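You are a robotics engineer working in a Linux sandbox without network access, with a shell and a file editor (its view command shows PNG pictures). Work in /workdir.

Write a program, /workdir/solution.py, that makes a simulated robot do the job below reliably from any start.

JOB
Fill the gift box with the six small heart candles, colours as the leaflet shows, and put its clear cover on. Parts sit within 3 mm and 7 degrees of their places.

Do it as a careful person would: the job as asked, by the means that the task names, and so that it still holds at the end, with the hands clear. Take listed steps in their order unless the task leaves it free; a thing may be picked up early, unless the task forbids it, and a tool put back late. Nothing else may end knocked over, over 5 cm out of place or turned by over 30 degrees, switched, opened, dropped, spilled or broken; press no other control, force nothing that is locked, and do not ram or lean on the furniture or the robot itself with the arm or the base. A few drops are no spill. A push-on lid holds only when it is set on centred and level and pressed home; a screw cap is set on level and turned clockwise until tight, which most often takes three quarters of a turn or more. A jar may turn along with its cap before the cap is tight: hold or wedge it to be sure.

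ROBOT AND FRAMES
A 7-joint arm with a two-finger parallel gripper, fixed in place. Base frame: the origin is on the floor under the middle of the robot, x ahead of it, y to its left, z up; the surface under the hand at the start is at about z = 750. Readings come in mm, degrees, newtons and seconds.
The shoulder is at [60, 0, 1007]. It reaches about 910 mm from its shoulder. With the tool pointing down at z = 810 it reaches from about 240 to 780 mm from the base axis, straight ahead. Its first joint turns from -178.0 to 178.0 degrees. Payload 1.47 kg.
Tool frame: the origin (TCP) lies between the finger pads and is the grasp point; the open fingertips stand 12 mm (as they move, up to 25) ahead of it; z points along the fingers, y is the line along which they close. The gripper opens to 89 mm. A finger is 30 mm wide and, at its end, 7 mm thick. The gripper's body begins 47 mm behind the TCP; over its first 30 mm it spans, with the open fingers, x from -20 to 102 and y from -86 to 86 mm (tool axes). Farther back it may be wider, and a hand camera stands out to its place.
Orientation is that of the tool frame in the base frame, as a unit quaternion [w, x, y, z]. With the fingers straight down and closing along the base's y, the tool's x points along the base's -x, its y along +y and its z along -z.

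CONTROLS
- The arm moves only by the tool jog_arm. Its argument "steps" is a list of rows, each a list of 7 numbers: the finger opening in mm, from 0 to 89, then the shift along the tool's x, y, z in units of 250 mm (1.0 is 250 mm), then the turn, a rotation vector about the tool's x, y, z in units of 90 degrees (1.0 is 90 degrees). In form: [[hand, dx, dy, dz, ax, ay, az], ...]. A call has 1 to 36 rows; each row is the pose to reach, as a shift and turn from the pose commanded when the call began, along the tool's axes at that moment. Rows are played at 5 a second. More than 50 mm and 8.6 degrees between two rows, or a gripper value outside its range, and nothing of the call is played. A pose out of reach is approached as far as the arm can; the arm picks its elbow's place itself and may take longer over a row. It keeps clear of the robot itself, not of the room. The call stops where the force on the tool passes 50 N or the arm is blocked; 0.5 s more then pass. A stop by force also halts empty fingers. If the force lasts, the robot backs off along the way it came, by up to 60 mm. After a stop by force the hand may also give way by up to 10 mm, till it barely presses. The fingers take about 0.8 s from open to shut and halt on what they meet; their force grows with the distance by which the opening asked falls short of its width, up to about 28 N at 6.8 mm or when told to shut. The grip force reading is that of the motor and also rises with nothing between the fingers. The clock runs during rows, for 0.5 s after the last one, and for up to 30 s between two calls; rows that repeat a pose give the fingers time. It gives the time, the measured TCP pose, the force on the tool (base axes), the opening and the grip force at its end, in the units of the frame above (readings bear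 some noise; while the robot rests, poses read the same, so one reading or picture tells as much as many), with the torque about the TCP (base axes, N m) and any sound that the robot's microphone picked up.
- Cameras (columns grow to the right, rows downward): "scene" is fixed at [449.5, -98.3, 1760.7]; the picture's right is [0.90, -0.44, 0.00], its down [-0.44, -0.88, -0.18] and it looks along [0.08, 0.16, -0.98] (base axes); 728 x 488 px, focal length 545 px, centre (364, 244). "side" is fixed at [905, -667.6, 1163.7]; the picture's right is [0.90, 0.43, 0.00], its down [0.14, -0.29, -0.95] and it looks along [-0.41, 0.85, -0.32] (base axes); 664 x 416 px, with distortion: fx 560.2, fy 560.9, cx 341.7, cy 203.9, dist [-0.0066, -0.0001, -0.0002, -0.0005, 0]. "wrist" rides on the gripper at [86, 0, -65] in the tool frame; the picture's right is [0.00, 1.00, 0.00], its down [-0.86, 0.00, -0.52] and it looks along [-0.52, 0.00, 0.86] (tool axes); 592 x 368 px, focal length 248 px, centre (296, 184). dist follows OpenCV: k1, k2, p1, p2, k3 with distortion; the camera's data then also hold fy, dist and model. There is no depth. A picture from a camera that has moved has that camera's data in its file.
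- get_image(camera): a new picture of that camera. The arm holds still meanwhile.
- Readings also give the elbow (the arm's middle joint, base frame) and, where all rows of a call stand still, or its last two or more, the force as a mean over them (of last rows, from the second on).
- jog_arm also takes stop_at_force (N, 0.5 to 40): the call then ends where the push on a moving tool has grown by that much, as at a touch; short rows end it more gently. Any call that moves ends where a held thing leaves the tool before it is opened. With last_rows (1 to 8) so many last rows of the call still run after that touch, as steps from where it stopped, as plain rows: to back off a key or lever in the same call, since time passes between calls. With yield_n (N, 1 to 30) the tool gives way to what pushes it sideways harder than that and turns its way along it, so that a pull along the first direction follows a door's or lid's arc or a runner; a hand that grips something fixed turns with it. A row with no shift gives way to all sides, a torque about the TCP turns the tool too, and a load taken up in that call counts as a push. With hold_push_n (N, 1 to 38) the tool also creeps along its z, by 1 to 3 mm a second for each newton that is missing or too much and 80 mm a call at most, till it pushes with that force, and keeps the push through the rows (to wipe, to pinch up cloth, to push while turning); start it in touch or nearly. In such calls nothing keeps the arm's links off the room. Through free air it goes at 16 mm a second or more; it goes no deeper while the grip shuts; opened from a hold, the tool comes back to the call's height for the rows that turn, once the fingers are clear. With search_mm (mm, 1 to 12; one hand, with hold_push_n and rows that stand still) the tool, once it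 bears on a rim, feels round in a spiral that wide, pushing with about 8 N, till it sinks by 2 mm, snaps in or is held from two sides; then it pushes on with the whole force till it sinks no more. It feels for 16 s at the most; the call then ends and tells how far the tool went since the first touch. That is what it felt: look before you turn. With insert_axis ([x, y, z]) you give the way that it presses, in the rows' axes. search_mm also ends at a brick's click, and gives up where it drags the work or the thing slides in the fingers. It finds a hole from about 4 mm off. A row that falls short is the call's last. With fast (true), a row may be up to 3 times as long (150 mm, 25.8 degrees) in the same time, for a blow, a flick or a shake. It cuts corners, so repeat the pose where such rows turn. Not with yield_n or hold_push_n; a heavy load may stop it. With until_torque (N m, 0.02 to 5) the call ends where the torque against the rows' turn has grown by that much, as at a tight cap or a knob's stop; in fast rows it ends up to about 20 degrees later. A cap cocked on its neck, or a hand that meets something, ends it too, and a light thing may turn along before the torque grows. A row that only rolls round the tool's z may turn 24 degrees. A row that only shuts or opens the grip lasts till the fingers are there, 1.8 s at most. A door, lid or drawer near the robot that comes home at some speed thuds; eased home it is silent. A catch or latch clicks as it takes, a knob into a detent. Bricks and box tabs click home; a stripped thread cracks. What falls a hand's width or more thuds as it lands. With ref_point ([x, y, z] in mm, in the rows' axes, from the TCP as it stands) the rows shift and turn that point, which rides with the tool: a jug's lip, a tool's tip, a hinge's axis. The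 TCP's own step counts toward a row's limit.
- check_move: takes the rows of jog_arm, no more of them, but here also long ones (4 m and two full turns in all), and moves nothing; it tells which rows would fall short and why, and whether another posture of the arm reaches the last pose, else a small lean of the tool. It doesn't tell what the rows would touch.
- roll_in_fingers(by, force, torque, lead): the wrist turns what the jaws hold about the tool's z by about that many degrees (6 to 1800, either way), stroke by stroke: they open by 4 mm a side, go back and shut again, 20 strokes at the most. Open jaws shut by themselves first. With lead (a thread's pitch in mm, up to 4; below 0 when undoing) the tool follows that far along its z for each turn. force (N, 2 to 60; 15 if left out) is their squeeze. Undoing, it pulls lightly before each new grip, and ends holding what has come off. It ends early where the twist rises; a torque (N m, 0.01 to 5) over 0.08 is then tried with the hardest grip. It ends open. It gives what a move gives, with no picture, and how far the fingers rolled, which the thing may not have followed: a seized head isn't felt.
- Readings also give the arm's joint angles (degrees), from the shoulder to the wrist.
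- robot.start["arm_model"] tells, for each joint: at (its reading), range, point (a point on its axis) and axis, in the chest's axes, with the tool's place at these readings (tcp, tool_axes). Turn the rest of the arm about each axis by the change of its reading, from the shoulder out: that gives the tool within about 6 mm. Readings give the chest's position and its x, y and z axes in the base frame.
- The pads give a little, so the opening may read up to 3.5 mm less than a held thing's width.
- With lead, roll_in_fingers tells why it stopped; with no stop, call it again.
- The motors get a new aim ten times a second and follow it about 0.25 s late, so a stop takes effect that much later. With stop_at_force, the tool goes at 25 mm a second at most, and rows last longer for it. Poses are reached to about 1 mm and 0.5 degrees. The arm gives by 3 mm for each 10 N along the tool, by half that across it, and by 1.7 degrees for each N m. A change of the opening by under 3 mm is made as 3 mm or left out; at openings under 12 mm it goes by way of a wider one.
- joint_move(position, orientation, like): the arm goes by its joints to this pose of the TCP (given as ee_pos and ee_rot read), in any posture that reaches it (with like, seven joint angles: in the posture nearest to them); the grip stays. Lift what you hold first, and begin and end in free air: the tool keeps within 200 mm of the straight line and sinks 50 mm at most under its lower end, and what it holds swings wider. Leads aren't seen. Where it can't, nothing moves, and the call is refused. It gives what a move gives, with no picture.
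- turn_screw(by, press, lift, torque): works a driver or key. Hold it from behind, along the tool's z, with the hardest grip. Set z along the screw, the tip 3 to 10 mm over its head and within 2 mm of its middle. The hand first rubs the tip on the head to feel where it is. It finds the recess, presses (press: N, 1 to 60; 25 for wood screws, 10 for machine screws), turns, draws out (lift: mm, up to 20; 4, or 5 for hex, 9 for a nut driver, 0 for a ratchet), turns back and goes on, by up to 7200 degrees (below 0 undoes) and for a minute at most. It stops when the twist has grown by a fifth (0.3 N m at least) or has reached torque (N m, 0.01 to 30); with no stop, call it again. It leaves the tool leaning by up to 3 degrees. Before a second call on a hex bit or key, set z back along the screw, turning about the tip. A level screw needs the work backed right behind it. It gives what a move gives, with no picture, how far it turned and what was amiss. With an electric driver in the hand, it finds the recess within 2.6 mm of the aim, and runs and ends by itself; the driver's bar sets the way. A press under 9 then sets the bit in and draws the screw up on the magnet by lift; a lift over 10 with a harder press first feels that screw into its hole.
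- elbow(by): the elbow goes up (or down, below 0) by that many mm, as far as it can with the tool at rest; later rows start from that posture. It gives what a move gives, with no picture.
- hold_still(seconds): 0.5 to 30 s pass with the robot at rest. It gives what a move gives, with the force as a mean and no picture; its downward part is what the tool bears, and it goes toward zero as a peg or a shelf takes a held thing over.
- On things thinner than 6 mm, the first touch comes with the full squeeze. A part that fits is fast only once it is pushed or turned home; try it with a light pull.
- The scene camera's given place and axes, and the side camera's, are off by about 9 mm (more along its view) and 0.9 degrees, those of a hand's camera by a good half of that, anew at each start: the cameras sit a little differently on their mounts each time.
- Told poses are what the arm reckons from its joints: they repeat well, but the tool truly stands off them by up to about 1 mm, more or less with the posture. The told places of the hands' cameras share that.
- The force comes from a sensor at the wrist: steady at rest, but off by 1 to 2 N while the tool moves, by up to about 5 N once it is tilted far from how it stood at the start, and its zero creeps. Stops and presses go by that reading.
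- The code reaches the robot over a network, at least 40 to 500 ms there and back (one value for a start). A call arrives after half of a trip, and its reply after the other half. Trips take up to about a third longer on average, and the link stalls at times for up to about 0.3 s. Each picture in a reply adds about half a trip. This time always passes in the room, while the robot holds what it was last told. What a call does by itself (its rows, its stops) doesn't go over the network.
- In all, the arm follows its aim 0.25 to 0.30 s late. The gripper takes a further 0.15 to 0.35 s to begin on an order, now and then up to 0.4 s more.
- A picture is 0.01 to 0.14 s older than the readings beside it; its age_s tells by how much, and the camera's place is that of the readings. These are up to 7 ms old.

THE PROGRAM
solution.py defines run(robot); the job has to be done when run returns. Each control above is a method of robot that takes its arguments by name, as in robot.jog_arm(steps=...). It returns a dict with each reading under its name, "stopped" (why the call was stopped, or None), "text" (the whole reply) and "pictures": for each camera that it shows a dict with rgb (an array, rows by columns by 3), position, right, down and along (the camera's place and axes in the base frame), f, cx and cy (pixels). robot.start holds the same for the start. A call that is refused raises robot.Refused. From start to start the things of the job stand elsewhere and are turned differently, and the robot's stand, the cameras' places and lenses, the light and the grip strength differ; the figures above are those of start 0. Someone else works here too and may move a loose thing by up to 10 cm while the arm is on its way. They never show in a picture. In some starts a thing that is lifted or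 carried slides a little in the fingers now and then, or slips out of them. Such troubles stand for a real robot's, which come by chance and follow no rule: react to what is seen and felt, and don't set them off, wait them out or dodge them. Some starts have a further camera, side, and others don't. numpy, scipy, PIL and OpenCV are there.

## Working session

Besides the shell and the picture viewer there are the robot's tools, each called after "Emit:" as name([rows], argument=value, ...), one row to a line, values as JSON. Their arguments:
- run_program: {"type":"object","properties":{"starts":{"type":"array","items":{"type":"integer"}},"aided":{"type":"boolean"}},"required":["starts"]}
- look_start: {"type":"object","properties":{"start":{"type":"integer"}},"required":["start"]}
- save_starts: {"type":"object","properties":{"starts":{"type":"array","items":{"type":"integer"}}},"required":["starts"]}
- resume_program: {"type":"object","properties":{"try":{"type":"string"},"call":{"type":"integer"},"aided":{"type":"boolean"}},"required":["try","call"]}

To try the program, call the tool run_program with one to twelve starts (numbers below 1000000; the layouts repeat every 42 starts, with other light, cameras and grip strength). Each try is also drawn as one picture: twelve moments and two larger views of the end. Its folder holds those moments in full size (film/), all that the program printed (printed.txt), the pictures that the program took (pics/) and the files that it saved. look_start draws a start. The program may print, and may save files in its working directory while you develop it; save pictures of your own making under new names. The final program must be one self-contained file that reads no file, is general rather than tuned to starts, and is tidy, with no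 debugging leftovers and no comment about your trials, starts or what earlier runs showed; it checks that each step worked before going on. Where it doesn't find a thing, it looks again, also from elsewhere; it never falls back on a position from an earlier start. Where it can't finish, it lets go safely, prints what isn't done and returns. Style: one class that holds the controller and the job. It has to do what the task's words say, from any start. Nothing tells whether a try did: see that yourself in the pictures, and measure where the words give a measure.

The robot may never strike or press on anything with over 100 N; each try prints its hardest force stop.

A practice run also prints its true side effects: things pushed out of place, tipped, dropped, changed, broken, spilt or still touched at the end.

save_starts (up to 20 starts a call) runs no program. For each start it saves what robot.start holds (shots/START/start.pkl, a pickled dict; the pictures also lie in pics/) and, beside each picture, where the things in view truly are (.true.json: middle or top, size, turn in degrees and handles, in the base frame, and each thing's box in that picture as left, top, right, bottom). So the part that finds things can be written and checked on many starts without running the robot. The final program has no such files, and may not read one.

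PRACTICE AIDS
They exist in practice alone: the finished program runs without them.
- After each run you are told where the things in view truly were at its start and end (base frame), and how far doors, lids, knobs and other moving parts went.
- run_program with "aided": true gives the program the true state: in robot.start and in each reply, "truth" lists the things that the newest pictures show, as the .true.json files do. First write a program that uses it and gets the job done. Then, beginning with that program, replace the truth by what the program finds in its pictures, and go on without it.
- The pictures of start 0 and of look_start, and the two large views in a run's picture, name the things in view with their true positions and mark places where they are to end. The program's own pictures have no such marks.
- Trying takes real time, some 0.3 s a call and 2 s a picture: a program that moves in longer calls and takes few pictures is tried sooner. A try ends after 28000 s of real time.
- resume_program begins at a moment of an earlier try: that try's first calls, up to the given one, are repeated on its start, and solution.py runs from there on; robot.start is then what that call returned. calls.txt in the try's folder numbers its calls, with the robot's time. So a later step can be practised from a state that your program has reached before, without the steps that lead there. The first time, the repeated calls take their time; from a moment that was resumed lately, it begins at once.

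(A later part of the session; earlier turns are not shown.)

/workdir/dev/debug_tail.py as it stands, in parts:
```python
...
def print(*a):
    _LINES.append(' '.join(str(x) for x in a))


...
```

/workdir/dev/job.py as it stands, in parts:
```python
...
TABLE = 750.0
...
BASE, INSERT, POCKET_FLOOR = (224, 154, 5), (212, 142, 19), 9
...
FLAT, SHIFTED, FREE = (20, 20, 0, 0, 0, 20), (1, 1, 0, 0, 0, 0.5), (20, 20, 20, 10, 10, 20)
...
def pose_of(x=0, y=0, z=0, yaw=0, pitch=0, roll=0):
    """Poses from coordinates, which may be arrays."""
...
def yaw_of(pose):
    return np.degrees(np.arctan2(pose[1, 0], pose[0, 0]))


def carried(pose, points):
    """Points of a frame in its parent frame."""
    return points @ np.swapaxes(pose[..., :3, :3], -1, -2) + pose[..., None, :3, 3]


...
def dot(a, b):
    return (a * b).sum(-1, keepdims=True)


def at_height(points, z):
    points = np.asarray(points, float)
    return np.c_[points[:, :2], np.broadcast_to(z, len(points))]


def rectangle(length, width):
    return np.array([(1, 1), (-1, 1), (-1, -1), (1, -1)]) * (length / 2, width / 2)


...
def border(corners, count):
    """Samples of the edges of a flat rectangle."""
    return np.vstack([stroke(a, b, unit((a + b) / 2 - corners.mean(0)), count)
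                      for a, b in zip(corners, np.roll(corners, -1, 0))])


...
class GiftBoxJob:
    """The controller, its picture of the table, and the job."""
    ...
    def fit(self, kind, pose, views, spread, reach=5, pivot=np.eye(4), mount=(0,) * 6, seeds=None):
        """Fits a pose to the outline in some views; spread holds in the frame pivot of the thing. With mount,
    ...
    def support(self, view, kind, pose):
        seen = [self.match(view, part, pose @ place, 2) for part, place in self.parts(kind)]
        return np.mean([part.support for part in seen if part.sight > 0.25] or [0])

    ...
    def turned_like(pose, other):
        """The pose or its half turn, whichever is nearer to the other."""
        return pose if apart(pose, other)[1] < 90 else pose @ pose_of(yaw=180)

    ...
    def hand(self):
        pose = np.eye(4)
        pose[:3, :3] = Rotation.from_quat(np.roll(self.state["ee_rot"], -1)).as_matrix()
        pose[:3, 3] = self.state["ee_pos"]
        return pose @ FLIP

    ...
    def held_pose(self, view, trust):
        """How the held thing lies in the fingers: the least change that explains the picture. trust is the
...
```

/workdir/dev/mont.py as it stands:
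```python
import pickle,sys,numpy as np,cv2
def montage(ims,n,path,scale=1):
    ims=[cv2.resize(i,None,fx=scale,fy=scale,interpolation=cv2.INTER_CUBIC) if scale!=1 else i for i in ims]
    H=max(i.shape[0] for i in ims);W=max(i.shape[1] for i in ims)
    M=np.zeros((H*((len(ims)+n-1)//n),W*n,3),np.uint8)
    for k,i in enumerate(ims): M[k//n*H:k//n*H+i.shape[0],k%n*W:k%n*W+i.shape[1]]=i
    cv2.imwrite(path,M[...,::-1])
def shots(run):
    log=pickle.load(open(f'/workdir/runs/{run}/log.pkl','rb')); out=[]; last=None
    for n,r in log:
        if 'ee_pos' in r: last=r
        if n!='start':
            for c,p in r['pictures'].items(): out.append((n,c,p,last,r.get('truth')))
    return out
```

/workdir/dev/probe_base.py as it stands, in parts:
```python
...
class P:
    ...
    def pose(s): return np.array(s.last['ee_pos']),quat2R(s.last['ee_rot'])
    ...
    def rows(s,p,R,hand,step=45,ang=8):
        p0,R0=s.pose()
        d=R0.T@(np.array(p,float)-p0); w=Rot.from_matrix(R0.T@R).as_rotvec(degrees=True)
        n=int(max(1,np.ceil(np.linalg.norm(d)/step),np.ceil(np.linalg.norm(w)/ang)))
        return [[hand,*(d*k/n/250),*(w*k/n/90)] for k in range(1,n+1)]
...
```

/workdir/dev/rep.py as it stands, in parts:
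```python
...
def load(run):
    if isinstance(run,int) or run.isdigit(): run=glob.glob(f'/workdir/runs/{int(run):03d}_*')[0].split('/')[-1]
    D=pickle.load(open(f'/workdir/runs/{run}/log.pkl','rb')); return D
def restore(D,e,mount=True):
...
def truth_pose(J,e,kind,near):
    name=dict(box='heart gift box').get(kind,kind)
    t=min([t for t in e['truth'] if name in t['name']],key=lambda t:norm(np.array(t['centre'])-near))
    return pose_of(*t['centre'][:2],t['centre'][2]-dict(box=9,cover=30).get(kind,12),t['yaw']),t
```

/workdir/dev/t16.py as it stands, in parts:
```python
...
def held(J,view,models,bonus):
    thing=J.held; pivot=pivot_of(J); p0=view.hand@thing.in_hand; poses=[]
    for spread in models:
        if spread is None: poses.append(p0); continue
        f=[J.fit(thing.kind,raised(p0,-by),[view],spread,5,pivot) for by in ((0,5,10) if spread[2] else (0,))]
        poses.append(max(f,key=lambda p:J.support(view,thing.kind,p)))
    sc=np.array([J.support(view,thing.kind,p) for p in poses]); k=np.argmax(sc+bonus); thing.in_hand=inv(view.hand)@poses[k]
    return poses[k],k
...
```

```bash
cd /workdir/dev && cat rep.py && cat t16.py && cat mk_ins.py && cat debug_tail.py && cat build.sh && cat ed.py && cat sum.py && ls ../runs | tail -30
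```

```text
import sys,pickle,glob,numpy as np,cv2
from types import SimpleNamespace
import job as JB
from job import *
from mont import montage
np.set_printoptions(precision=1,suppress=True,linewidth=200)
def load(run):
    if isinstance(run,int) or run.isdigit(): run=glob.glob(f'/workdir/runs/{int(run):03d}_*')[0].split('/')[-1]
    D=pickle.load(open(f'/workdir/runs/{run}/log.pkl','rb')); return D
def restore(D,e,mount=True):
    J=GiftBoxJob(SimpleNamespace(start=D['start'],Refused=KeyError)); J.state=e['state']; J.mount=e['mount']; J.calibrated=not np.allclose(e['mount'],np.eye(4))
    T=[J.thing(k,p) for k,p,s,h in e['things']]
    for t,x in zip(T,e['things']): t.sure=x[2]
    for t,x in zip(T,e.get('more',[])): t.askew,t.seen_from=x
    J.box,J.cover,J.leaflet=T[:3]; J.candles=T[3:]; J.seat.filled=e['covered']; J.table=D['table'].copy()
    J.pockets=[J.place(c,x,y,POCKET_FLOOR) for c,(x,y) in zip(e['plan'] or [],POCKETS)]
    for p,f in zip(J.pockets,e['filled']): p.filled=f
    if e['held']:
        k,p,s,h=e['held']; J.held=J.cover if k=='cover' else J.thing(k,p); J.held.in_hand=h
    p=dict(e['picture']); p['rgb']=cv2.imdecode(p['rgb'],1)
    v=J.view_of(p,e['wrist']); v.rgb=p['rgb']
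    return J,v
def at(D,n): return [e for e in D['log'] if e['n']==n][0]
def draw(J,v,kind,pose,K=4,size=560,base=None,reach=1,text=''):
    E=J.outline(kind,(inv(pose)@J.camera(v))[:3,3]); u=J.project(v,carried(pose,E[:,:3])); m=J.match(v,kind,pose,reach)
    c=J.project(v,carried(pose,np.array([[0,0,dict(box=19,cover=42).get(kind,12.)]])))[0]
    M=np.array([[K,0,size/2-K*c[0]],[0,K,size/2-K*c[1]]],float)
    src=v.rgb if base is None else base
    src=(src*(0.6+0.4*v.open[...,None])).astype(np.uint8)
    im=cv2.warpAffine(src,M,(size,size),flags=cv2.INTER_CUBIC)
    for p in u: cv2.circle(im,tuple(np.round(M@[*p,1]).astype(int)),1,(255,255,0),-1)
    for p in m.pixels: cv2.circle(im,tuple(np.round(M@[*p,1]).astype(int)),1,(0,255,0),-1)
    cv2.putText(im,f'{text} sup{m.support:.2f} sight{m.sight:.2f}',(5,15),0,.5,(255,255,255))
    return im
def truth_pose(J,e,kind,near):
    name=dict(box='heart gift box').get(kind,kind)
    t=min([t for t in e['truth'] if name in t['name']],key=lambda t:norm(np.array(t['centre'])-near))
    return pose_of(*t['centre'][:2],t['centre'][2]-dict(box=9,cover=30).get(kind,12),t['yaw']),t
from rep import *
import sys
from multiprocessing import Pool
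S=[s for s in pickle.load(open('ins.pkl','rb')) if s['es'][2]['held'][0]!='cover' and len(s['es'])>=4]
def flat(p): return pose_of(*p[:2,3],TABLE,yaw_of(p))
def pivot_of(J):
    grip=inv(J.held.in_hand); return pose_of(*carried(grip,np.array([[0,0,-18.0]]))[0],yaw_of(grip))
def held(J,view,models,bonus):
    thing=J.held; pivot=pivot_of(J); p0=view.hand@thing.in_hand; poses=[]
    for spread in models:
        if spread is None: poses.append(p0); continue
        f=[J.fit(thing.kind,raised(p0,-by),[view],spread,5,pivot) for by in ((0,5,10) if spread[2] else (0,))]
        poses.append(max(f,key=lambda p:J.support(view,thing.kind,p)))
    sc=np.array([J.support(view,thing.kind,p) for p in poses]); k=np.argmax(sc+bonus); thing.in_hand=inv(view.hand)@poses[k]
    return poses[k],k
LEV=(0,1,0,0,0,2)
V={'old':(FLAT,[None,SLID,LOOSE],[.24,.12,0]),
 'x0 old':((0,3,0,0,0,5),[None,SLID,LOOSE],[.24,.12,0]),
 'x0 a':((0,3,0,0,0,5),[LEV,(0,1,5,0,3,2),LOOSE],[.24,.12,0]),
 'x0 a2':((0,3,0,0,0,5),[LEV,(0,1,5,0,3,2),LOOSE],[.3,.22,0]),
 'x0 b':((0,3,0,0,0,5),[(0,1,5,0,3,2),LOOSE],[.2,0]),
 'x0 c':((0,3,0,0,0,5),[(0,1,.1,0,.2,2),(0,1,5,0,3,2),LOOSE],[.3,.2,0]),
 'x.03 c':((0.03,3,0,0,0,5),[(0.02,1,.1,0,.2,2),(0,1,5,0,3,2),LOOSE],[.3,.2,0]),
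}
def one(s):
    kind=s['es'][2]['held'][0]; out={}
    D=dict(start=s['start'],table=np.zeros(1)); views=[restore(D,e)[1] for e in s['es'][2:]]; e=s['es'][-1]; v=views[-1]
    J=restore(D,e)[0]; tb,_=truth_pose(J,e,'box',J.box.pose[:3,3]); bp=J.fit('box',flat(J.box.pose),[v],FLAT,3)
    Jp,vp=restore(D,s['es'][1]); pa=min([c for c in Jp.candles if c.kind==kind],key=lambda c:norm(c.pose[:3,3]-vp.hand[:3,3])).pose
    for name,(pk,models,bonus) in V.items():
        J=restore(D,s['es'][2])[0]; J.held.in_hand=inv(vp.hand)@pa
        J.held.in_hand=inv(vp.hand)@Jp.fit(kind,pa,[vp],pk,5,pivot_of(J))
        sup=Jp.support(vp,kind,vp.hand@J.held.in_hand)
        for w in views: p,k=held(J,w,models,np.array(bonus))
        mid=carried(p,np.array([[0,0,12.]])); _,t=truth_pose(J,e,kind,mid[0])
        err=carried(inv(bp),mid)[0]-carried(inv(tb),np.array([t['centre']]))[0]
        err=(pose_of(yaw=-yaw_of(v.hand))@tb)[:3,:3]@err
        yaw=(yaw_of(inv(bp)@p)-(t['yaw']-yaw_of(tb))+180)%360-180
        if t['tilt']<90: out[name]=np.r_[err,yaw,lean_of(p)-t['tilt'],k,sup]
    return out
if __name__=='__main__':
    with Pool(2) as P: O=P.map(one,S)
    pickle.dump(O,open('R.pkl','wb'))
    np.set_printoptions(precision=2)
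    for k in V:
        A=np.array([o[k] for o in O if o]); d=norm(A[:,:2],axis=1); d2=norm(A[:,:2]-np.median(A[:,:2],0),axis=1)
        print(k,len(A),'mean',A.mean(0),'sd',A.std(0)[:5],'p50/90/max %.2f %.2f %.2f'%(np.median(d),np.percentile(d,90),d.max()),'>2:',(d>2).sum(),(d2>2).sum(),'minsup',np.sort(A[:,6])[:4])
from rep import *
S=[]
for d in sorted(glob.glob('/workdir/runs/0*')):
    r=d.split('/')[-1]
    if int(r[:3])<17: continue
    try: D=load(r)
    except Exception: continue
    L=D['log']; start={**D['start'],'pictures':{k:{**p,'rgb':None} for k,p in D['start']['pictures'].items()}}
    for i,e in enumerate(L):
        if e['step']=='pick' and i+1<len(L) and L[i+1]['step']=='insert' and L[i+1]['held'] and e['truth']:
            j=i+1
            while j<len(L) and L[j]['step']=='insert' and L[j]['held']: j+=1
            S.append(dict(run=r,start=start,es=L[i-1:min(j,i+3)],n=j-i-1))
pickle.dump(S,open('ins.pkl','wb')); print(len(S))


# ======== development wrapper (not part of the final program) ========
import warnings as _w; _w.filterwarnings('ignore', 'Gimbal')
import pickle as _pk, time as _time, traceback as _tb, builtins as _bi
np.set_printoptions(precision=1, suppress=True, linewidth=200)
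_LINES = []
VERBOSE = False
DROPS = 0


def print(*a):
    _LINES.append(' '.join(str(x) for x in a))


class _Spy:
    def __init__(s, robot):
        s._r = robot; s.start = robot.start; s.Refused = robot.Refused; s.n = 0; s.truth = robot.start.get('truth'); s.clock = 0; s.pos = robot.start['ee_pos']
        s.known = [(t['name'], t['centre'], t['yaw']) for t in s.truth or [] if 'yaw' in t]

    def __getattr__(s, name):
        def call(**kw):
            s.n += 1
            r = getattr(s._r, name)(**kw)
            if 'truth' in r:
                s.truth = r['truth']
                if name == 'get_image':
                    for t in [t for t in s.truth if 'yaw' in t]:
                        if not any(k == t['name'] and norm(np.subtract(c, t['centre'])) < 4 and abs((y - t['yaw'] + 180) % 360 - 180) < 6 for k, c, y in s.known):
                            if sum(k == t['name'] for k, c, y in s.known) >= 1 + ('candle' in t['name']) and norm(np.subtract(t['centre'], s.pos)) > 60 and not (t['tilt'] == 0 and t['centre'][2] in (771, 785)):
                                print(f"  [{s.n}] MOVED", t['name'], t['centre'], t['yaw'], 'tilt', t['tilt'])
                            s.known.append((t['name'], t['centre'], t['yaw']))
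            if 'clock' in r:
                s.clock = r['clock']; s.pos = r['ee_pos']
                if VERBOSE or (r['stopped'] and 'as much as was asked' not in r['stopped']) or name != 'jog_arm':
                    print(f"  [{s.n}] {name} n={len(kw.get('steps', []))} t={r['clock']} pos={r['ee_pos']} w={r['grip_width']} F={r['contact_force']} q={np.round(r['joint angles']).astype(int).tolist()} {(r['stopped'] or '')[:70]}")
                for word in ('thud', 'click', 'crack', 'sound', 'heard'):
                    if word in r['text']: print('  SOUND', [l for l in r['text'].split('\n') if word in l]); break
            return r
        return call


class _Debug(GiftBoxJob):
    def __init__(s, robot):
        s.log = []; s.step = ''; s.drops = {}
        super().__init__(robot)
        s.rng = np.random.default_rng(int(abs(robot.start['ee_pos'][0]) * 10) + DROPS)

    def view_of(s, picture, wrist):
        v = super().view_of(picture, wrist); v.n = s.robot.n
        p = dict(picture); p['rgb'] = cv2.imencode('.png', np.asarray(picture['rgb']))[1]
        snap = lambda t: (t.kind, t.pose, t.sure, t.in_hand)
        s.log.append(dict(n=s.robot.n, step=s.step, picture=p, wrist=wrist, state={k: x for k, x in s.state.items() if k not in ('pictures', 'truth')},
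                          truth=s.robot.truth, mount=s.mount, things=[snap(t) for t in (s.box, s.cover, s.leaflet, *s.candles)], more=[(t.askew, t.seen_from) for t in (s.box, s.cover, s.leaflet, *s.candles)],
                          held=s.held and snap(s.held), filled=[p.filled for p in s.pockets], covered=s.seat.filled, plan=[p.kind for p in s.pockets]))
        return v

    def versus(s, kind, pose):
        c = coordinates(pose); c[2] -= TABLE
        name = dict(box='heart gift box').get(kind, kind)
        ts = [t for t in s.robot.truth or [] if name in t['name']]
        if not ts: return f"{kind}{c}"
        mid = carried(pose, np.array([[0, 0, dict(box=9.5, cover=30).get(kind, 12)]]))[0]
        t = min(ts, key=lambda t: norm(mid - t['centre']))
        return f"{kind}{c} err{mid - t['centre']} yaw{(c[3] - t['yaw'] + 180) % 360 - 180:.1f} tilt{t['tilt']}"

    def calibrate(s, *a):
        super().calibrate(*a)
        print('CAL', s.calibrated, np.round(coordinates(s.mount), 2).tolist(), s.versus('box', s.box.pose), 'leaflet', s.leaflet.sure, s.leaflet.pose is not None and coordinates(s.leaflet.pose))
        for t in (s.cover, *s.candles):
            if t.pose is not None: print('   ', t.sure, s.versus(t.kind, t.pose))

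    def survey(s, found):
        print(f'[{s.robot.n}] SURVEY' if s.calibrated else 'survey'); return super().survey(found)

    def confirm(s, thing, *a):
        n = len(s.log); step, s.step = s.step, 'confirm'; super().confirm(thing, *a); s.step = step
        print(f'  [{s.robot.n}] confirm', len(s.log) - n, 'sure' if thing.sure else 'other', s.versus(thing.kind, thing.pose))

    def find_askew(s, views, kind, near):
        t = _time.process_time(); p = super().find_askew(views, kind, near)
        print(f'  EXAMINE {[v.n for v in views]} near {near[:2]}', p is not None and (s.versus(kind, p), f'lean {lean_of(p):.0f}', [round(float(s.support(v, kind, p)), 2) for v in views]), f'{_time.process_time() - t:.1f}s')
        return p

    def choose(s, things, goal):
        t = _time.process_time(); g = super().choose(things, goal)
        print(f'[{s.robot.n}] CHOOSE', g.thing.kind, coordinates(g.thing.pose)[[0, 1, 3]], 'grip', coordinates(g.pose)[2:5], 'stage', None if g.rest is None else coordinates(g.rest)[[0, 1, 3]], f'{_time.process_time() - t:.1f}s')
        return g

    def pick(s, grip):
        s.step = 'pick'; print('  hover', s.versus(grip.thing.kind, grip.thing.pose))
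        super().pick(grip); print('  held w', s.state['grip_width'], 'vs plan', coordinates(grip.pose @ s.held.in_hand))

    def held_pose(s, view, trust):
        before = view.hand @ s.held.in_hand
        p = super().held_pose(view, trust); k = s.held.kind
        print(f'  [{s.robot.n}] inhand', 'same' if np.allclose(before, p) else f'CHANGE{coordinates(inv(before) @ p)}', f'sup{s.support(view, k, before):.2f}>{s.support(view, k, p):.2f}', k, s.versus(k, p).split('err')[-1], '| box', s.versus('box', s.box.pose).split('err')[-1], f"{s.support(view, 'box', s.box.pose):.2f}")
        return p

    def lower(s, goal, *a):
        r = super().lower(goal, *a); print(f'  [{s.robot.n}] lower({s.step}) left {r:.1f}', (s.hand - goal)[:2, 3]); return r

    def insert(s, place):
        s.step = 'insert'
        key = id(place)
        if DROPS and key not in s.drops:
            # practice only: let the part fall somewhere near the end of its way, to exercise the recovery
            s.drops[key] = 1
            goal = raised(s.goal(place), 30) @ inv(s.held.in_hand)
            hands = s.route(s.hand, goal, s.terrain(s.held), s.state['grip_width'], s.load())
            rows = s.subdivide([s.unwound(h) for h in hands], 4)
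            left = norm(rows[:, :2] - rows[-1, :2], axis=1); want = s.rng.uniform(0, 200 if place is s.seat else 90) if s.rng.random() < 0.75 else s.rng.uniform(0, left[0])
            j = int(np.argmax(left <= want)); k = int(np.argmin(norm(hands[:, :3, 3] - rows[j, :3], axis=1)))
            s.run_through(list(hands[1:k]) + [pose_of(*rows[j])] if k < 2 or norm(hands[k - 1, :3, 3] - rows[j, :3]) < 48 and apart(hands[k - 1], pose_of(*rows[j]))[1] < 8.5 else list(hands[1:k + 1]))
            held, s.held = s.held, None
            s.set_fingers(s.state['grip_width'] + 12); s.held = held
            print(f'  [{s.robot.n}] INJECTED drop {want:.0f} before', coordinates(inv(s.box.pose) @ s.hand @ held.in_hand)[:4])
            s.lose()
        return super().insert(place)

    def approach(s, *a):
        s.step = 'approach'; r = super().approach(*a)
        if not r: print(f'  [{s.robot.n}] NOT THERE')
        return r

    def put_down(s, *a):
        s.step = 'put_down'; return super().put_down(*a)

    def verify(s, places):
        s.step = 'sits'; return super().verify(places)

    def sits(s, view, place):
        r = super().sits(view, place); kind = place.kind
        p = s.fit(kind, s.goal(place), [view], FLAT, 3); m = s.match(view, kind, p, 2)
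        print(f'  [{s.robot.n}] SITS', r, coordinates(inv(s.goal(place)) @ p)[[0, 1, 3]], f'sup{m.support:.2f}/{m.sight:.2f}', s.versus(kind, p).split('err')[-1], 't', s.robot.clock)
        return r


def run(robot):
    job = _Debug(_Spy(robot))
    try:
        job.work()
    except Exception:
        print(_tb.format_exc())
    finally:
        _pk.dump(dict(start={k: v for k, v in robot.start.items() if k != 'truth'}, log=job.log, table=job.table), open('log.pkl', 'wb'))
        print('calls', job.robot.n, 'clock', job.robot.clock, 'cpu', round(_time.process_time()))
        open('debug.txt', 'w').write('\n'.join(_LINES) + '\n')
        _bi.print(_LINES[-2][-300:], _LINES[-1])
#!/bin/bash
cd /workdir/dev
if [ "$1" = final ]; then cp job.py ../solution.py; else cat job.py debug_tail.py > ../solution.py; fi
[ "$1" = verbose ] && sed -i 's/^VERBOSE = False/VERBOSE = True/' ../solution.py
[ "$1" = drops ] && sed -i "s/^DROPS = 0/DROPS = ${2:-1}/" ../solution.py
python -c "import ast;ast.parse(open('/workdir/solution.py').read())" && wc -l ../solution.py
s=open('/workdir/dev/job.py').read()
def rep(a,b,n=1):
    global s
    assert s.count(a)==n,(s.count(a),a)
    s=s.replace(a,b); open('/workdir/dev/job.py','w').write(s)
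def between(a,b,new):
    global s
    assert s.count(a)==1,(s.count(a),a)
    i=s.index(a); j=s.index(b,i)
    s=s[:i]+new+s[j:]; open('/workdir/dev/job.py','w').write(s)
import sys,glob,re
for pat in sys.argv[1:]:
  for d in sorted(glob.glob(f'/workdir/runs/{int(pat):03d}_*'),key=lambda d:int(d.split('start')[1])):
    L=open(d+'/debug.txt').read().split('\n'); L=[l for l in L if l.strip()]
    touches=sum('lower(insert)' in l and float(re.search(r'left (-?[\d.]+)',l)[1])>7 for l in L)
    print('==',d.split('/')[-1],L[-2].strip()[:100],'|',L[-1].strip(),'| rim touches',touches,'| notthere',sum('NOT THERE' in l for l in L))
    seen=0; prev=''
    for l in L:
        seen+='SURVEY' in l
        if seen>6: break
        if 'slipped out' in l and 'INJECTED' in prev: prev=l; continue
        prev=l
        if re.search('Setback|MOVED.*tilt [1-9]|Could|CAL False|not seen to|INJECTED|SURVEY|UNSURE|NOT THERE|SOUND|Traceback|Error|left the tool|EXAMINE|Stopped',l): print('   ',re.sub(r'small | heart candle|\.0\b|\(\x27\w+\[[^\]]*\]|near \[[^\]]*\]','',l.strip())[:150])
014_start0
015_start1
016_start0
017_start10
017_start3
017_start4
017_start5
017_start6
017_start7
017_start8
017_start9
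018_start0
018_start2
019_start0
019_start2
019_start4
020_start11
020_start12
020_start13
020_start14
020_start15
020_start2
021_start13
021_start16
021_start17
021_start18
021_start19
021_start20
021_start21
021_start22
```

```bash
cd /workdir/dev && cat t11.py && cat t12.py && cat t8.py && cat t3.py | head -40
```

```text
from rep import *
import time
runs=['017_start%d'%k for k in (3,4,5,6,7,8,9,10)]+['018_start0','020_start2','020_start11','020_start12','020_start13','020_start14','020_start15']
rng=np.random.default_rng(0)
bad=0;tot=0
for r in runs:
    D=load(r); L=[e for e in D['log'] if e['wrist'] and np.allclose(e['mount'],np.eye(4))]
    out=[]
    for e in L[:4]:
        J,v=restore(D,e)
        if J.box.pose is None: continue
        tp,t=truth_pose(J,e,'box',J.box.pose[:3,3])
        told=v.told.copy()
        row=[]
        for k in range(5):
            v.told=told if k==0 else told@pose_of(*rng.normal(0,[3,3,5,.4,.4,.4]))
            t0=time.time(); p=J.find(v,'box',J.box.pose[:3,3],130,rough=True); dt=time.time()-t0
            s=0 if p is None else J.support(v,'box',p); tot+=1; bad+=s<.75
            row.append(f'{s:.2f}')
        out.append('/'.join(row))
    print(r,*out,f'{dt:.2f}s',sep='  ')
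print(bad,tot)
from rep import *
import time
runs=['017_start%d'%k for k in (3,4,5,6,7,8,9,10)]+['018_start0','019_start2','020_start2','020_start11','020_start12','020_start14','020_start15']
rng=np.random.default_rng(0)
for r in runs:
    D=load(r); L=[e for e in D['log'] if e['wrist'] and np.allclose(e['mount'],np.eye(4))][:4]
    for k in range(3):
        P=np.eye(4) if k==0 else pose_of(*rng.normal(0,[3,3,5,.4,.4,.4]))
        J,_=restore(D,L[0]); views=[];seeds=[]
        for e in L:
            v=restore(D,e)[1]; v.told=v.told@P
            p=J.find(v,'box',J.box.pose[:3,3],130,rough=True); p=J.turned_like(p,J.box.pose); J.box.pose=pose_of(*p[:2,3],TABLE,yaw_of(p))
            views.append(v); seeds.append(inv(v.told)@p)
        pose=J.fit('box',J.box.pose,views,FLAT,4,mount=MOUNT,seeds=seeds)
        tp,t=truth_pose(J,L[-1],'box',pose[:3,3])
        print(r,k,np.round(coordinates(P@J.mount),2).tolist(),[round(float(J.support(v,'box',pose)),2) for v in views],pose[:2,3]-tp[:2,3])
from rep import *
from t3 import full
D=load('021_start19'); ims=[]
for n in (83,85,93,96):
    e=at(D,n); J,v=restore(D,e); p=J.fit('box',J.box.pose,[v],FLAT,3); tb,_=truth_pose(J,e,'box',p[:3,3]); q=J.fit('box',tb,[v],FLAT,2)
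    print(n,'before',coordinates(J.box.pose),'fit',coordinates(p),'from truth',coordinates(q),'truth',coordinates(tb),J.support(v,'box',p),J.support(v,'box',q),J.match(v,'box',p,1).sight)
    ims.append(full(J,v,'box',p))
montage(ims,2,'v/a.png',0.8)
from rep import *
def full(J,v,kind,pose,K=2,reach=3):
    E=J.outline(kind,(inv(pose)@J.camera(v))[:3,3]); u=J.project(v,carried(pose,E[:,:3])); m=J.match(v,kind,pose,reach)
    im=cv2.resize(v.rgb,None,fx=K,fy=K,interpolation=cv2.INTER_CUBIC)
    for p in u: cv2.circle(im,tuple(np.round((p+.5)*K-.5).astype(int)),1,(255,255,0),-1)
    for p in m.pixels: cv2.circle(im,tuple(np.round((p+.5)*K-.5).astype(int)),1,(0,255,0),-1)
    return im
if __name__=='__main__':
  ims=[]
  for r,n in (('009_start3',43),('009_start3',46),('009_start0',140),('009_start2',667)):
    D=load(r); e=at(D,n); J,v=restore(D,e)
    p=J.fit('box',J.box.pose,[v],FLAT,3); ims.append(full(J,v,'box',p)[:, 100:-100])
  montage(ims,2,'v/a.png')
```

```bash
cd /workdir/dev && cp job.py job_v3.py && python t8.py
```

```text
83 before [687.2 137.3 750.  -47.7   0.    0. ] fit [687.5 137.3 750.  -47.8   0.    0. ] from truth [690.1 139.7 750.  -48.    0.    0. ] truth [688. 140. 750. -48.   0.   0.] 0.7997785478258627 0.6923459454883183 0.6833333333333333
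85 before [687.5 137.3 750.  -47.8   0.    0. ] fit [689.9 140.1 750.  -47.9   0.    0. ] from truth [689.8 140.1 750.  -47.9   0.    0. ] truth [688. 140. 750. -48.   0.   0.] 0.0 0.0 0.125
93 before [687.5 137.3 750.  -47.8   0.    0. ] fit [685.2 137.9 750.  -47.9   0.    0. ] from truth [688.3 140.9 750.  -47.8   0.    0. ] truth [688. 140. 750. -48.   0.   0.] 0.5689111483580168 0.7295932819571548 0.6
96 before [685.2 137.9 750.  -47.9   0.    0. ] fit [684.7 137.8 750.  -47.8   0.    0. ] from truth [688.3 141.  750.  -47.8   0.    0. ] truth [688. 140. 750. -48.   0.   0.] 0.6105795457826118 0.7927566483026989 0.55
```

View /workdir/dev/v/a.png

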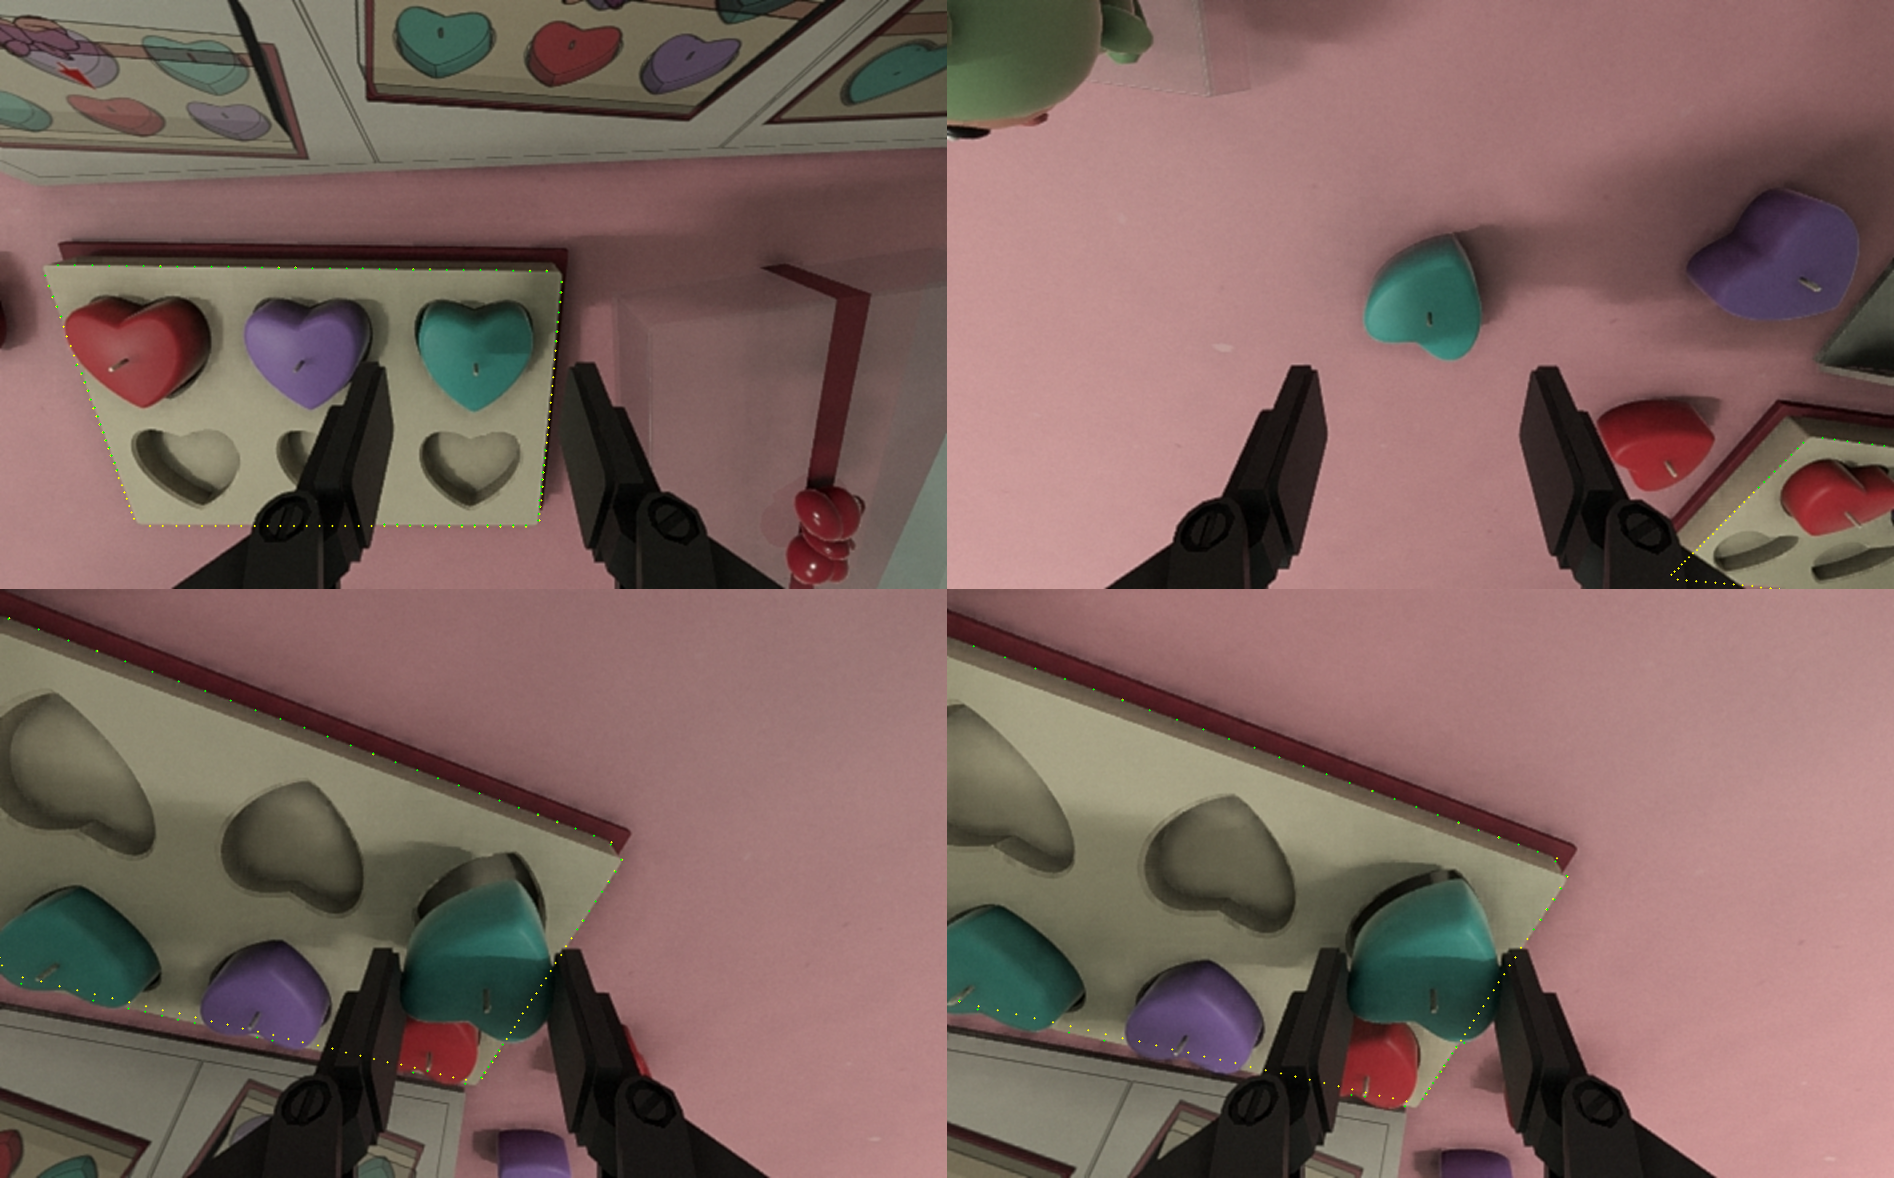

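```bash
cd /workdir/dev && export OMP_NUM_THREADS=1 && python mk_ins.py && cat > t17.py <<'EOF'
from rep import *
import sys
from multiprocessing import Pool
S=[s for s in pickle.load(open('ins.pkl','rb')) if len(s['es'])>=4]
def flat(p): return pose_of(*p[:2,3],TABLE,yaw_of(p))
orig=GiftBoxJob.outline
def mk(mode):
    def outline(kind,eye):
        if kind!='box': return orig(kind,eye)
        E=border(at_height(rectangle(*INSERT[:2]),INSERT[2]),30)
        f=dot(E[:,6:],eye-E[:,:3])[:,0]>0
        if mode=='top': return E
        F=E.copy(); F[f,2]=BASE[2]
        return F if mode=='sil' else np.vstack([E[f],F])
    return outline
def sh(v,k):
    R,G=v.image[...,0],v.image[...,1]
    v.shades['box']=(G-k*R)/(50 if k==0 else 50*(1-0.55*k))
V={'top g':('top',0),'sil g':('sil',0),'both g':('both',0),'sil .5':('sil',.5),'sil .8':('sil',.8),'sil 1':('sil',1)}
def one(s):
    kind=s['es'][2]['held'][0]; out={}
    D=dict(start=s['start'],table=np.zeros(1)); views=[restore(D,e)[1] for e in s['es'][2:]]; e=s['es'][-1]; v=views[-1]
    J=restore(D,e)[0]; tb,_=truth_pose(J,e,'box',J.box.pose[:3,3])
    Jp,vp=restore(D,s['es'][1])
    pa=Jp.cover.pose if kind=='cover' else min([c for c in Jp.candles if c.kind==kind],key=lambda c:norm(c.pose[:3,3]-vp.hand[:3,3])).pose
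    J.held.in_hand=inv(vp.hand)@Jp.fit(kind,pa,[vp],FLAT)
    try:
        for w in views: p=J.held_pose(w,.24)
    except RuntimeError: return
    mid=carried(p,np.array([[0,0,30. if kind=='cover' else 12.]])); _,t=truth_pose(J,e,kind,mid[0])
    if t['tilt']>90: return
    for name,(mode,k) in V.items():
        J.outline=mk(mode); sh(v,k); rows=[]
        for dx,dy in ((0,0),(2.5,0),(-2.5,0),(0,2.5),(0,-2.5)):
            bp=J.fit('box',J.turned_like(tb,J.box.pose)@pose_of(dx,dy),[v],FLAT,3); bp=J.turned_like(bp,tb)
            err=carried(inv(bp),mid)[0]-carried(inv(tb),np.array([t['centre']]))[0]
            err=(pose_of(yaw=-yaw_of(v.hand))@tb)[:3,:3]@err
            rows.append(np.r_[err[:2],J.support(v,'box',J.turned_like(bp,J.box.pose))])
        out[name]=np.array(rows)
    return kind,s['run'],e['n'],out
if __name__=='__main__':
    with Pool(2) as P: O=[o for o in P.map(one,S) if o]
    pickle.dump(O,open('R.pkl','wb'))
    np.set_printoptions(precision=2)
    for cov in (0,1):
      for k in V:
        A=np.array([o[3][k] for o in O if (o[0]=='cover')==cov]); d=norm(A[:,:,:2],axis=2); sp=norm(A[:,:,:2]-A[:,:1,:2],axis=2).max(1)
        print(cov,k,len(A),'mean',A[:,0].mean(0),'sd',A[:,0].std(0),'p50/90/max %.2f %.2f %.2f'%(np.median(d),np.percentile(d,90),d.max()),'>2:',(d.max(1)>2).sum(),'unstable',(sp>.5).sum(),'minsup',np.sort(A[:,0,2])[:4])
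EOF
time python t17.py
```

```text
168
0 top g 139 mean [0.48 0.11 0.78] sd [0.84 0.58 0.09] p50/90/max 0.91 2.09 7.85 >2: 45 unstable 39 minsup [0.51 0.56 0.56 0.57]
0 sil g 139 mean [0.58 0.13 0.78] sd [1.   0.66 0.1 ] p50/90/max 0.92 2.49 9.72 >2: 47 unstable 43 minsup [0.51 0.51 0.56 0.56]
0 both g 139 mean [0.5  0.11 0.8 ] sd [0.84 0.57 0.09] p50/90/max 0.92 2.09 7.33 >2: 44 unstable 44 minsup [0.51 0.56 0.56 0.57]
0 sil .5 139 mean [0.57 0.13 0.79] sd [1.   0.66 0.09] p50/90/max 0.91 2.40 9.02 >2: 42 unstable 38 minsup [0.5  0.52 0.55 0.57]
0 sil .8 139 mean [0.49 0.13 0.79] sd [0.96 0.61 0.09] p50/90/max 0.93 2.26 7.24 >2: 40 unstable 36 minsup [0.53 0.56 0.56 0.59]
0 sil 1 139 mean [-0.04  0.1   0.77] sd [1.14 0.62 0.08] p50/90/max 1.00 2.33 7.34 >2: 42 unstable 41 minsup [0.56 0.57 0.59 0.62]
1 top g 28 mean [ 0.   -0.11  0.67] sd [0.56 0.84 0.08] p50/90/max 0.92 1.85 1.98 >2: 0 unstable 3 minsup [0.51 0.57 0.58 0.59]
1 sil g 28 mean [-0.03 -0.12  0.66] sd [0.69 0.84 0.09] p50/90/max 0.92 1.79 1.93 >2: 0 unstable 2 minsup [0.51 0.55 0.56 0.56]
1 both g 28 mean [-0.1  -0.12  0.66] sd [0.63 0.83 0.09] p50/90/max 0.87 1.88 2.52 >2: 2 unstable 8 minsup [0.51 0.53 0.56 0.57]
1 sil .5 28 mean [-0.   -0.1   0.66] sd [0.63 0.84 0.1 ] p50/90/max 0.91 1.80 1.95 >2: 0 unstable 2 minsup [0.51 0.54 0.56 0.58]
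1 sil .8 28 mean [ 0.02 -0.08  0.66] sd [0.62 0.85 0.1 ] p50/90/max 0.89 1.91 1.99 >2: 0 unstable 2 minsup [0.5  0.55 0.57 0.58]
1 sil 1 28 mean [ 0.02 -0.06  0.65] sd [0.64 0.85 0.09] p50/90/max 0.89 1.86 2.02 >2: 1 unstable 0 minsup [0.49 0.56 0.57 0.57]
real	1m13.018s
user	2m8.159s
sys	0m0.531s
```

```bash
cd /workdir/dev && export OMP_NUM_THREADS=1 && python - <<'EOF'
import re
s=open('t17.py').read()
s=s.replace("V={'top g':('top',0),'sil g':('sil',0),'both g':('both',0),'sil .5':('sil',.5),'sil .8':('sil',.8),'sil 1':('sil',1)}","V={'top g':('top',0,6),'sil g':('sil',0,6),'both g':('both',0,6),'sil .8':('sil',.8,6),'sil .9':('sil',.9,6)}").replace("(mode,k) in","(mode,k,reach) in").replace("[v],FLAT,3); bp","[v],FLAT,reach); bp")
open('t17.py','w').write(s)
EOF
time python t17.py; python - <<'EOF'
import pickle,numpy as np
np.set_printoptions(precision=1,suppress=True,linewidth=200)
O=pickle.load(open('/workdir/dev/R.pkl','rb'))
for k,r,n,o in O:
    if max(np.linalg.norm(a[:,:2],axis=1).max() for a in o.values())>2.6: print(k,r,n,*[f"{a[0,:2]}/{np.linalg.norm(a[:,:2],axis=1).max():.1f}" for a in o.values()])
EOF
```

```text
0 top g 139 mean [0.29 0.11 0.78] sd [1.33 0.58 0.09] p50/90/max 0.90 2.04 6.27 >2: 16 unstable 5 minsup [0.51 0.56 0.56 0.56]
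0 sil g 139 mean [0.83 0.15 0.77] sd [1.38 0.69 0.1 ] p50/90/max 0.95 3.30 8.40 >2: 41 unstable 27 minsup [0.48 0.5  0.51 0.53]
0 both g 139 mean [0.5  0.12 0.79] sd [0.84 0.57 0.1 ] p50/90/max 0.90 1.84 3.74 >2: 14 unstable 8 minsup [0.51 0.52 0.56 0.56]
0 sil .8 139 mean [0.65 0.16 0.78] sd [1.24 0.65 0.1 ] p50/90/max 0.93 2.43 8.08 >2: 25 unstable 16 minsup [0.49 0.53 0.56 0.57]
0 sil .9 139 mean [0.31 0.14 0.78] sd [1.07 0.61 0.09] p50/90/max 0.96 2.20 8.07 >2: 26 unstable 21 minsup [0.44 0.45 0.54 0.55]
1 top g 28 mean [-0.1  -0.11  0.66] sd [0.72 0.84 0.09] p50/90/max 0.93 1.93 2.32 >2: 1 unstable 2 minsup [0.51 0.52 0.58 0.58]
1 sil g 28 mean [-0.05 -0.11  0.66] sd [0.67 0.84 0.09] p50/90/max 0.93 1.83 1.94 >2: 0 unstable 1 minsup [0.51 0.56 0.56 0.57]
1 both g 28 mean [-0.34 -0.06  0.64] sd [0.69 0.91 0.11] p50/90/max 0.93 1.92 2.82 >2: 4 unstable 4 minsup [0.45 0.49 0.51 0.52]
1 sil .8 28 mean [ 0.   -0.08  0.66] sd [0.61 0.85 0.09] p50/90/max 0.89 1.91 2.03 >2: 1 unstable 0 minsup [0.51 0.55 0.57 0.57]
1 sil .9 28 mean [ 0.03 -0.07  0.66] sd [0.61 0.85 0.09] p50/90/max 0.90 1.93 2.03 >2: 1 unstable 0 minsup [0.51 0.55 0.57 0.58]
teal 017_start10 79 [-5.3 -0.7]/5.4 [-0.3 -0.7]/0.8 [-0.3 -0.7]/3.0 [-0.4 -0.5]/0.7 [-0.5 -0.5]/0.7
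red 017_start10 96 [-6.2  0.7]/6.3 [-0.2  0.6]/0.7 [-0.2  0.7]/0.7 [-0.2  0.6]/0.7 [-0.3  0.7]/0.7
red 017_start4 27 [ 1.5 -0.4]/1.5 [ 1.5 -0.4]/8.4 [ 1.5 -0.4]/2.6 [ 1.1 -0.6]/1.2 [ 0.5 -0.8]/0.9
purple 017_start4 44 [-0.6 -0. ]/0.6 [-0.6 -0. ]/6.5 [-0.5 -0. ]/0.5 [-0.9  0. ]/2.4 [-1.3  0. ]/1.3
teal 017_start4 82 [-0.6  0.7]/0.9 [ 5.2 -0.1]/5.2 [-0.6  0.7]/1.0 [-0.7  0.7]/1.0 [-0.7  0.7]/1.0
red 017_start4 101 [ 0.7 -0. ]/0.7 [ 5.4 -0.9]/5.4 [0.7 0. ]/0.7 [ 0.7 -0. ]/0.7 [ 0.6 -0.1]/0.7
red 017_start5 25 [ 0.7 -0.4]/0.8 [0.6 1.6]/6.4 [ 0.8 -0.5]/1.0 [ 0.6 -0.4]/0.7 [ 0.5 -0.4]/0.6
teal 017_start5 61 [0.1 0.2]/0.9 [0.4 0.4]/3.9 [0.1 0.1]/0.2 [3.8 0.9]/3.9 [3.8 0.9]/3.9
red 017_start6 27 [0.7 0.1]/0.7 [0.7 0.1]/6.3 [0.7 0.1]/0.7 [0.6 0.1]/0.6 [0.6 0.1]/0.6
purple 017_start6 44 [2.4 0.6]/2.5 [2.4 0.6]/7.5 [2.4 0.6]/2.5 [2.4 0.6]/2.4 [2.3 0.6]/2.4
teal 017_start6 62 [ 0.6 -0.1]/0.6 [3.7 0.5]/3.7 [ 0.6 -0.1]/0.6 [3.7 0.5]/3.7 [3.7 0.5]/3.7
teal 017_start6 80 [1.1 0.8]/1.3 [1.1 0.8]/6.6 [1.1 0.8]/1.3 [1.1 0.8]/1.3 [1.  0.8]/1.3
red 017_start7 23 [ 1.4 -1.1]/1.8 [ 1.4 -1. ]/7.6 [ 1.6 -0.8]/2.2 [ 1.1 -1.1]/1.6 [ 0.1 -1.1]/1.4
red 017_start7 93 [-1.3  1.1]/1.7 [3.3 0.3]/3.3 [-1.3  1.1]/1.7 [-1.3  1.2]/1.8 [-1.4  1.2]/1.8
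cover 017_start7 128 [-0.3  1.9]/2.0 [0.  1.9]/1.9 [-0.9  2.2]/2.8 [-0.2  2. ]/2.0 [-0.3  1.9]/1.9
teal 018_start0 183 [0.  0.2]/0.2 [0.  0.2]/0.8 [0.1 0.2]/0.2 [-0.2  0.2]/7.6 [-3.2  0.2]/7.6
purple 018_start2 97 [ 0.5 -1. ]/1.1 [ 0.5 -1. ]/3.4 [ 0.5 -1.1]/1.2 [ 0.3 -1. ]/3.6 [-0.6 -0.6]/3.6
teal 018_start2 160 [0.8 1.2]/1.4 [5.6 1.9]/5.9 [0.9 1.2]/1.5 [5.6 1.9]/5.9 [-0.2  2. ]/5.9
purple 019_start4 83 [1.7 0.8]/1.9 [1.7 0.8]/8.1 [1.7 0.8]/1.9 [1.4 0.8]/1.7 [0.8 0.9]/1.3
red 020_start12 61 [0.4 0. ]/0.4 [0.5 0. ]/2.8 [0.5 0. ]/0.5 [0.4 0. ]/0.4 [ 0.4 -0. ]/0.4
purple 020_start12 112 [1.6 0.2]/1.6 [1.6 0.2]/7.7 [1.6 0.2]/1.6 [1.5 0.3]/4.5 [1.5 0.3]/4.5
teal 020_start12 186 [-0.4  1. ]/1.1 [-0.3  1.6]/1.6 [-0.3  1. ]/1.1 [-0.4  1.6]/1.7 [0.1 1.7]/4.4
red 020_start14 67 [-0.3  0.2]/0.4 [-0.3  0.2]/7.1 [-0.3  0.2]/0.3 [-0.4  0.1]/0.4 [-0.5  0. ]/0.5
purple 020_start14 132 [ 0.9 -0.6]/1.1 [ 0.9 -0.6]/8.1 [ 0.9 -0.6]/1.1 [ 0.8 -0.6]/8.1 [ 0.7 -0.6]/8.1
purple 020_start15 116 [-0.   0.4]/0.4 [-0.   0.4]/5.2 [-0.   0.4]/0.4 [-0.1  0.4]/5.2 [-0.2  0.4]/5.2
teal 020_start2 179 [0.3 0.4]/0.5 [5.1 1.1]/5.3 [0.4 0.4]/0.5 [5.1 1.1]/5.2 [-0.6  0.3]/5.2
red 021_start13 26 [1.1 0.7]/1.3 [1.1 0.6]/5.0 [1.1 0.6]/1.3 [1.  0.6]/1.2 [0.9 0.6]/1.1
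red 021_start13 113 [-4.1  0.5]/4.1 [0.1 0.4]/0.5 [0.1 0.4]/0.5 [0.  0.5]/0.5 [-0.1  0.5]/0.5
red 021_start16 52 [1.  0.4]/3.6 [1.  0.5]/1.1 [1.  0.5]/1.1 [1.  0.4]/1.1 [0.9 0.4]/1.0
purple 021_start16 69 [ 1.5 -0.1]/1.5 [ 1.6 -0.1]/3.1 [ 1.5 -0.1]/1.5 [2.3 0.1]/3.1 [ 0.1 -0. ]/3.6
teal 021_start16 86 [ 1.  -0.2]/1.0 [2.6 0.1]/2.6 [ 1.  -0.1]/1.0 [2.6 0.1]/2.6 [2.6 0.1]/2.6
teal 021_start17 82 [1.2 0.3]/1.2 [3.  1.4]/3.3 [1.3 0.6]/1.6 [2.9 1.5]/3.3 [2.8 1.5]/3.3
teal 021_start17 103 [-0.2 -0.3]/0.3 [-0.1 -0.3]/4.5 [-0.1 -0.3]/0.3 [-0.2 -0.3]/0.3 [-0.2 -0.3]/0.3
red 021_start18 24 [ 0.4 -2.4]/2.5 [ 4.6 -3.4]/5.8 [ 0.5 -2.4]/2.5 [-0.2 -1.9]/5.7 [-1. -2.]/2.3
teal 021_start19 78 [0.7 0.5]/0.8 [5.6 0.6]/5.9 [0.8 0.6]/1.0 [5.9 0.7]/5.9 [-2.   0.8]/2.2
teal 021_start19 96 [0.3 0.1]/0.3 [0.1 0.1]/5.5 [0.2 0.1]/0.2 [0.1 0.2]/0.2 [0.  0.2]/0.2
purple 021_start20 47 [-5.2  0.5]/5.2 [0.2 0.6]/0.6 [0.3 0.5]/0.6 [0.1 0.6]/0.6 [0.  0.6]/0.6
teal 021_start20 68 [-4.3 -0. ]/4.3 [ 1.4 -0.1]/1.4 [ 1.4 -0.1]/3.7 [1.2 0. ]/1.2 [1.1 0.1]/1.1
purple 021_start21 51 [0.1 0.1]/0.2 [4.3 0.8]/4.4 [0.2 0.1]/0.2 [3.2 0.8]/4.4 [-1.2  0.3]/1.3
teal 021_start21 68 [0.  1.3]/1.3 [2.9 3. ]/4.1 [0.  1.3]/1.3 [2.8 3. ]/4.1 [-1.1  0.9]/4.1
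purple 021_start21 152 [ 0.7 -0.1]/0.7 [ 0.7 -0.1]/7.4 [ 0.7 -0.1]/0.7 [ 0.6 -0.2]/0.7 [ 0.6 -0.3]/0.6
purple 021_start22 124 [ 1.8 -0.2]/1.8 [ 1.7 -0.2]/5.4 [ 1.8 -0.2]/1.8 [ 1.6 -0.2]/5.8 [ 0.6 -0.1]/6.2
real	1m4.466s
user	1m55.446s
sys	0m0.507s
```

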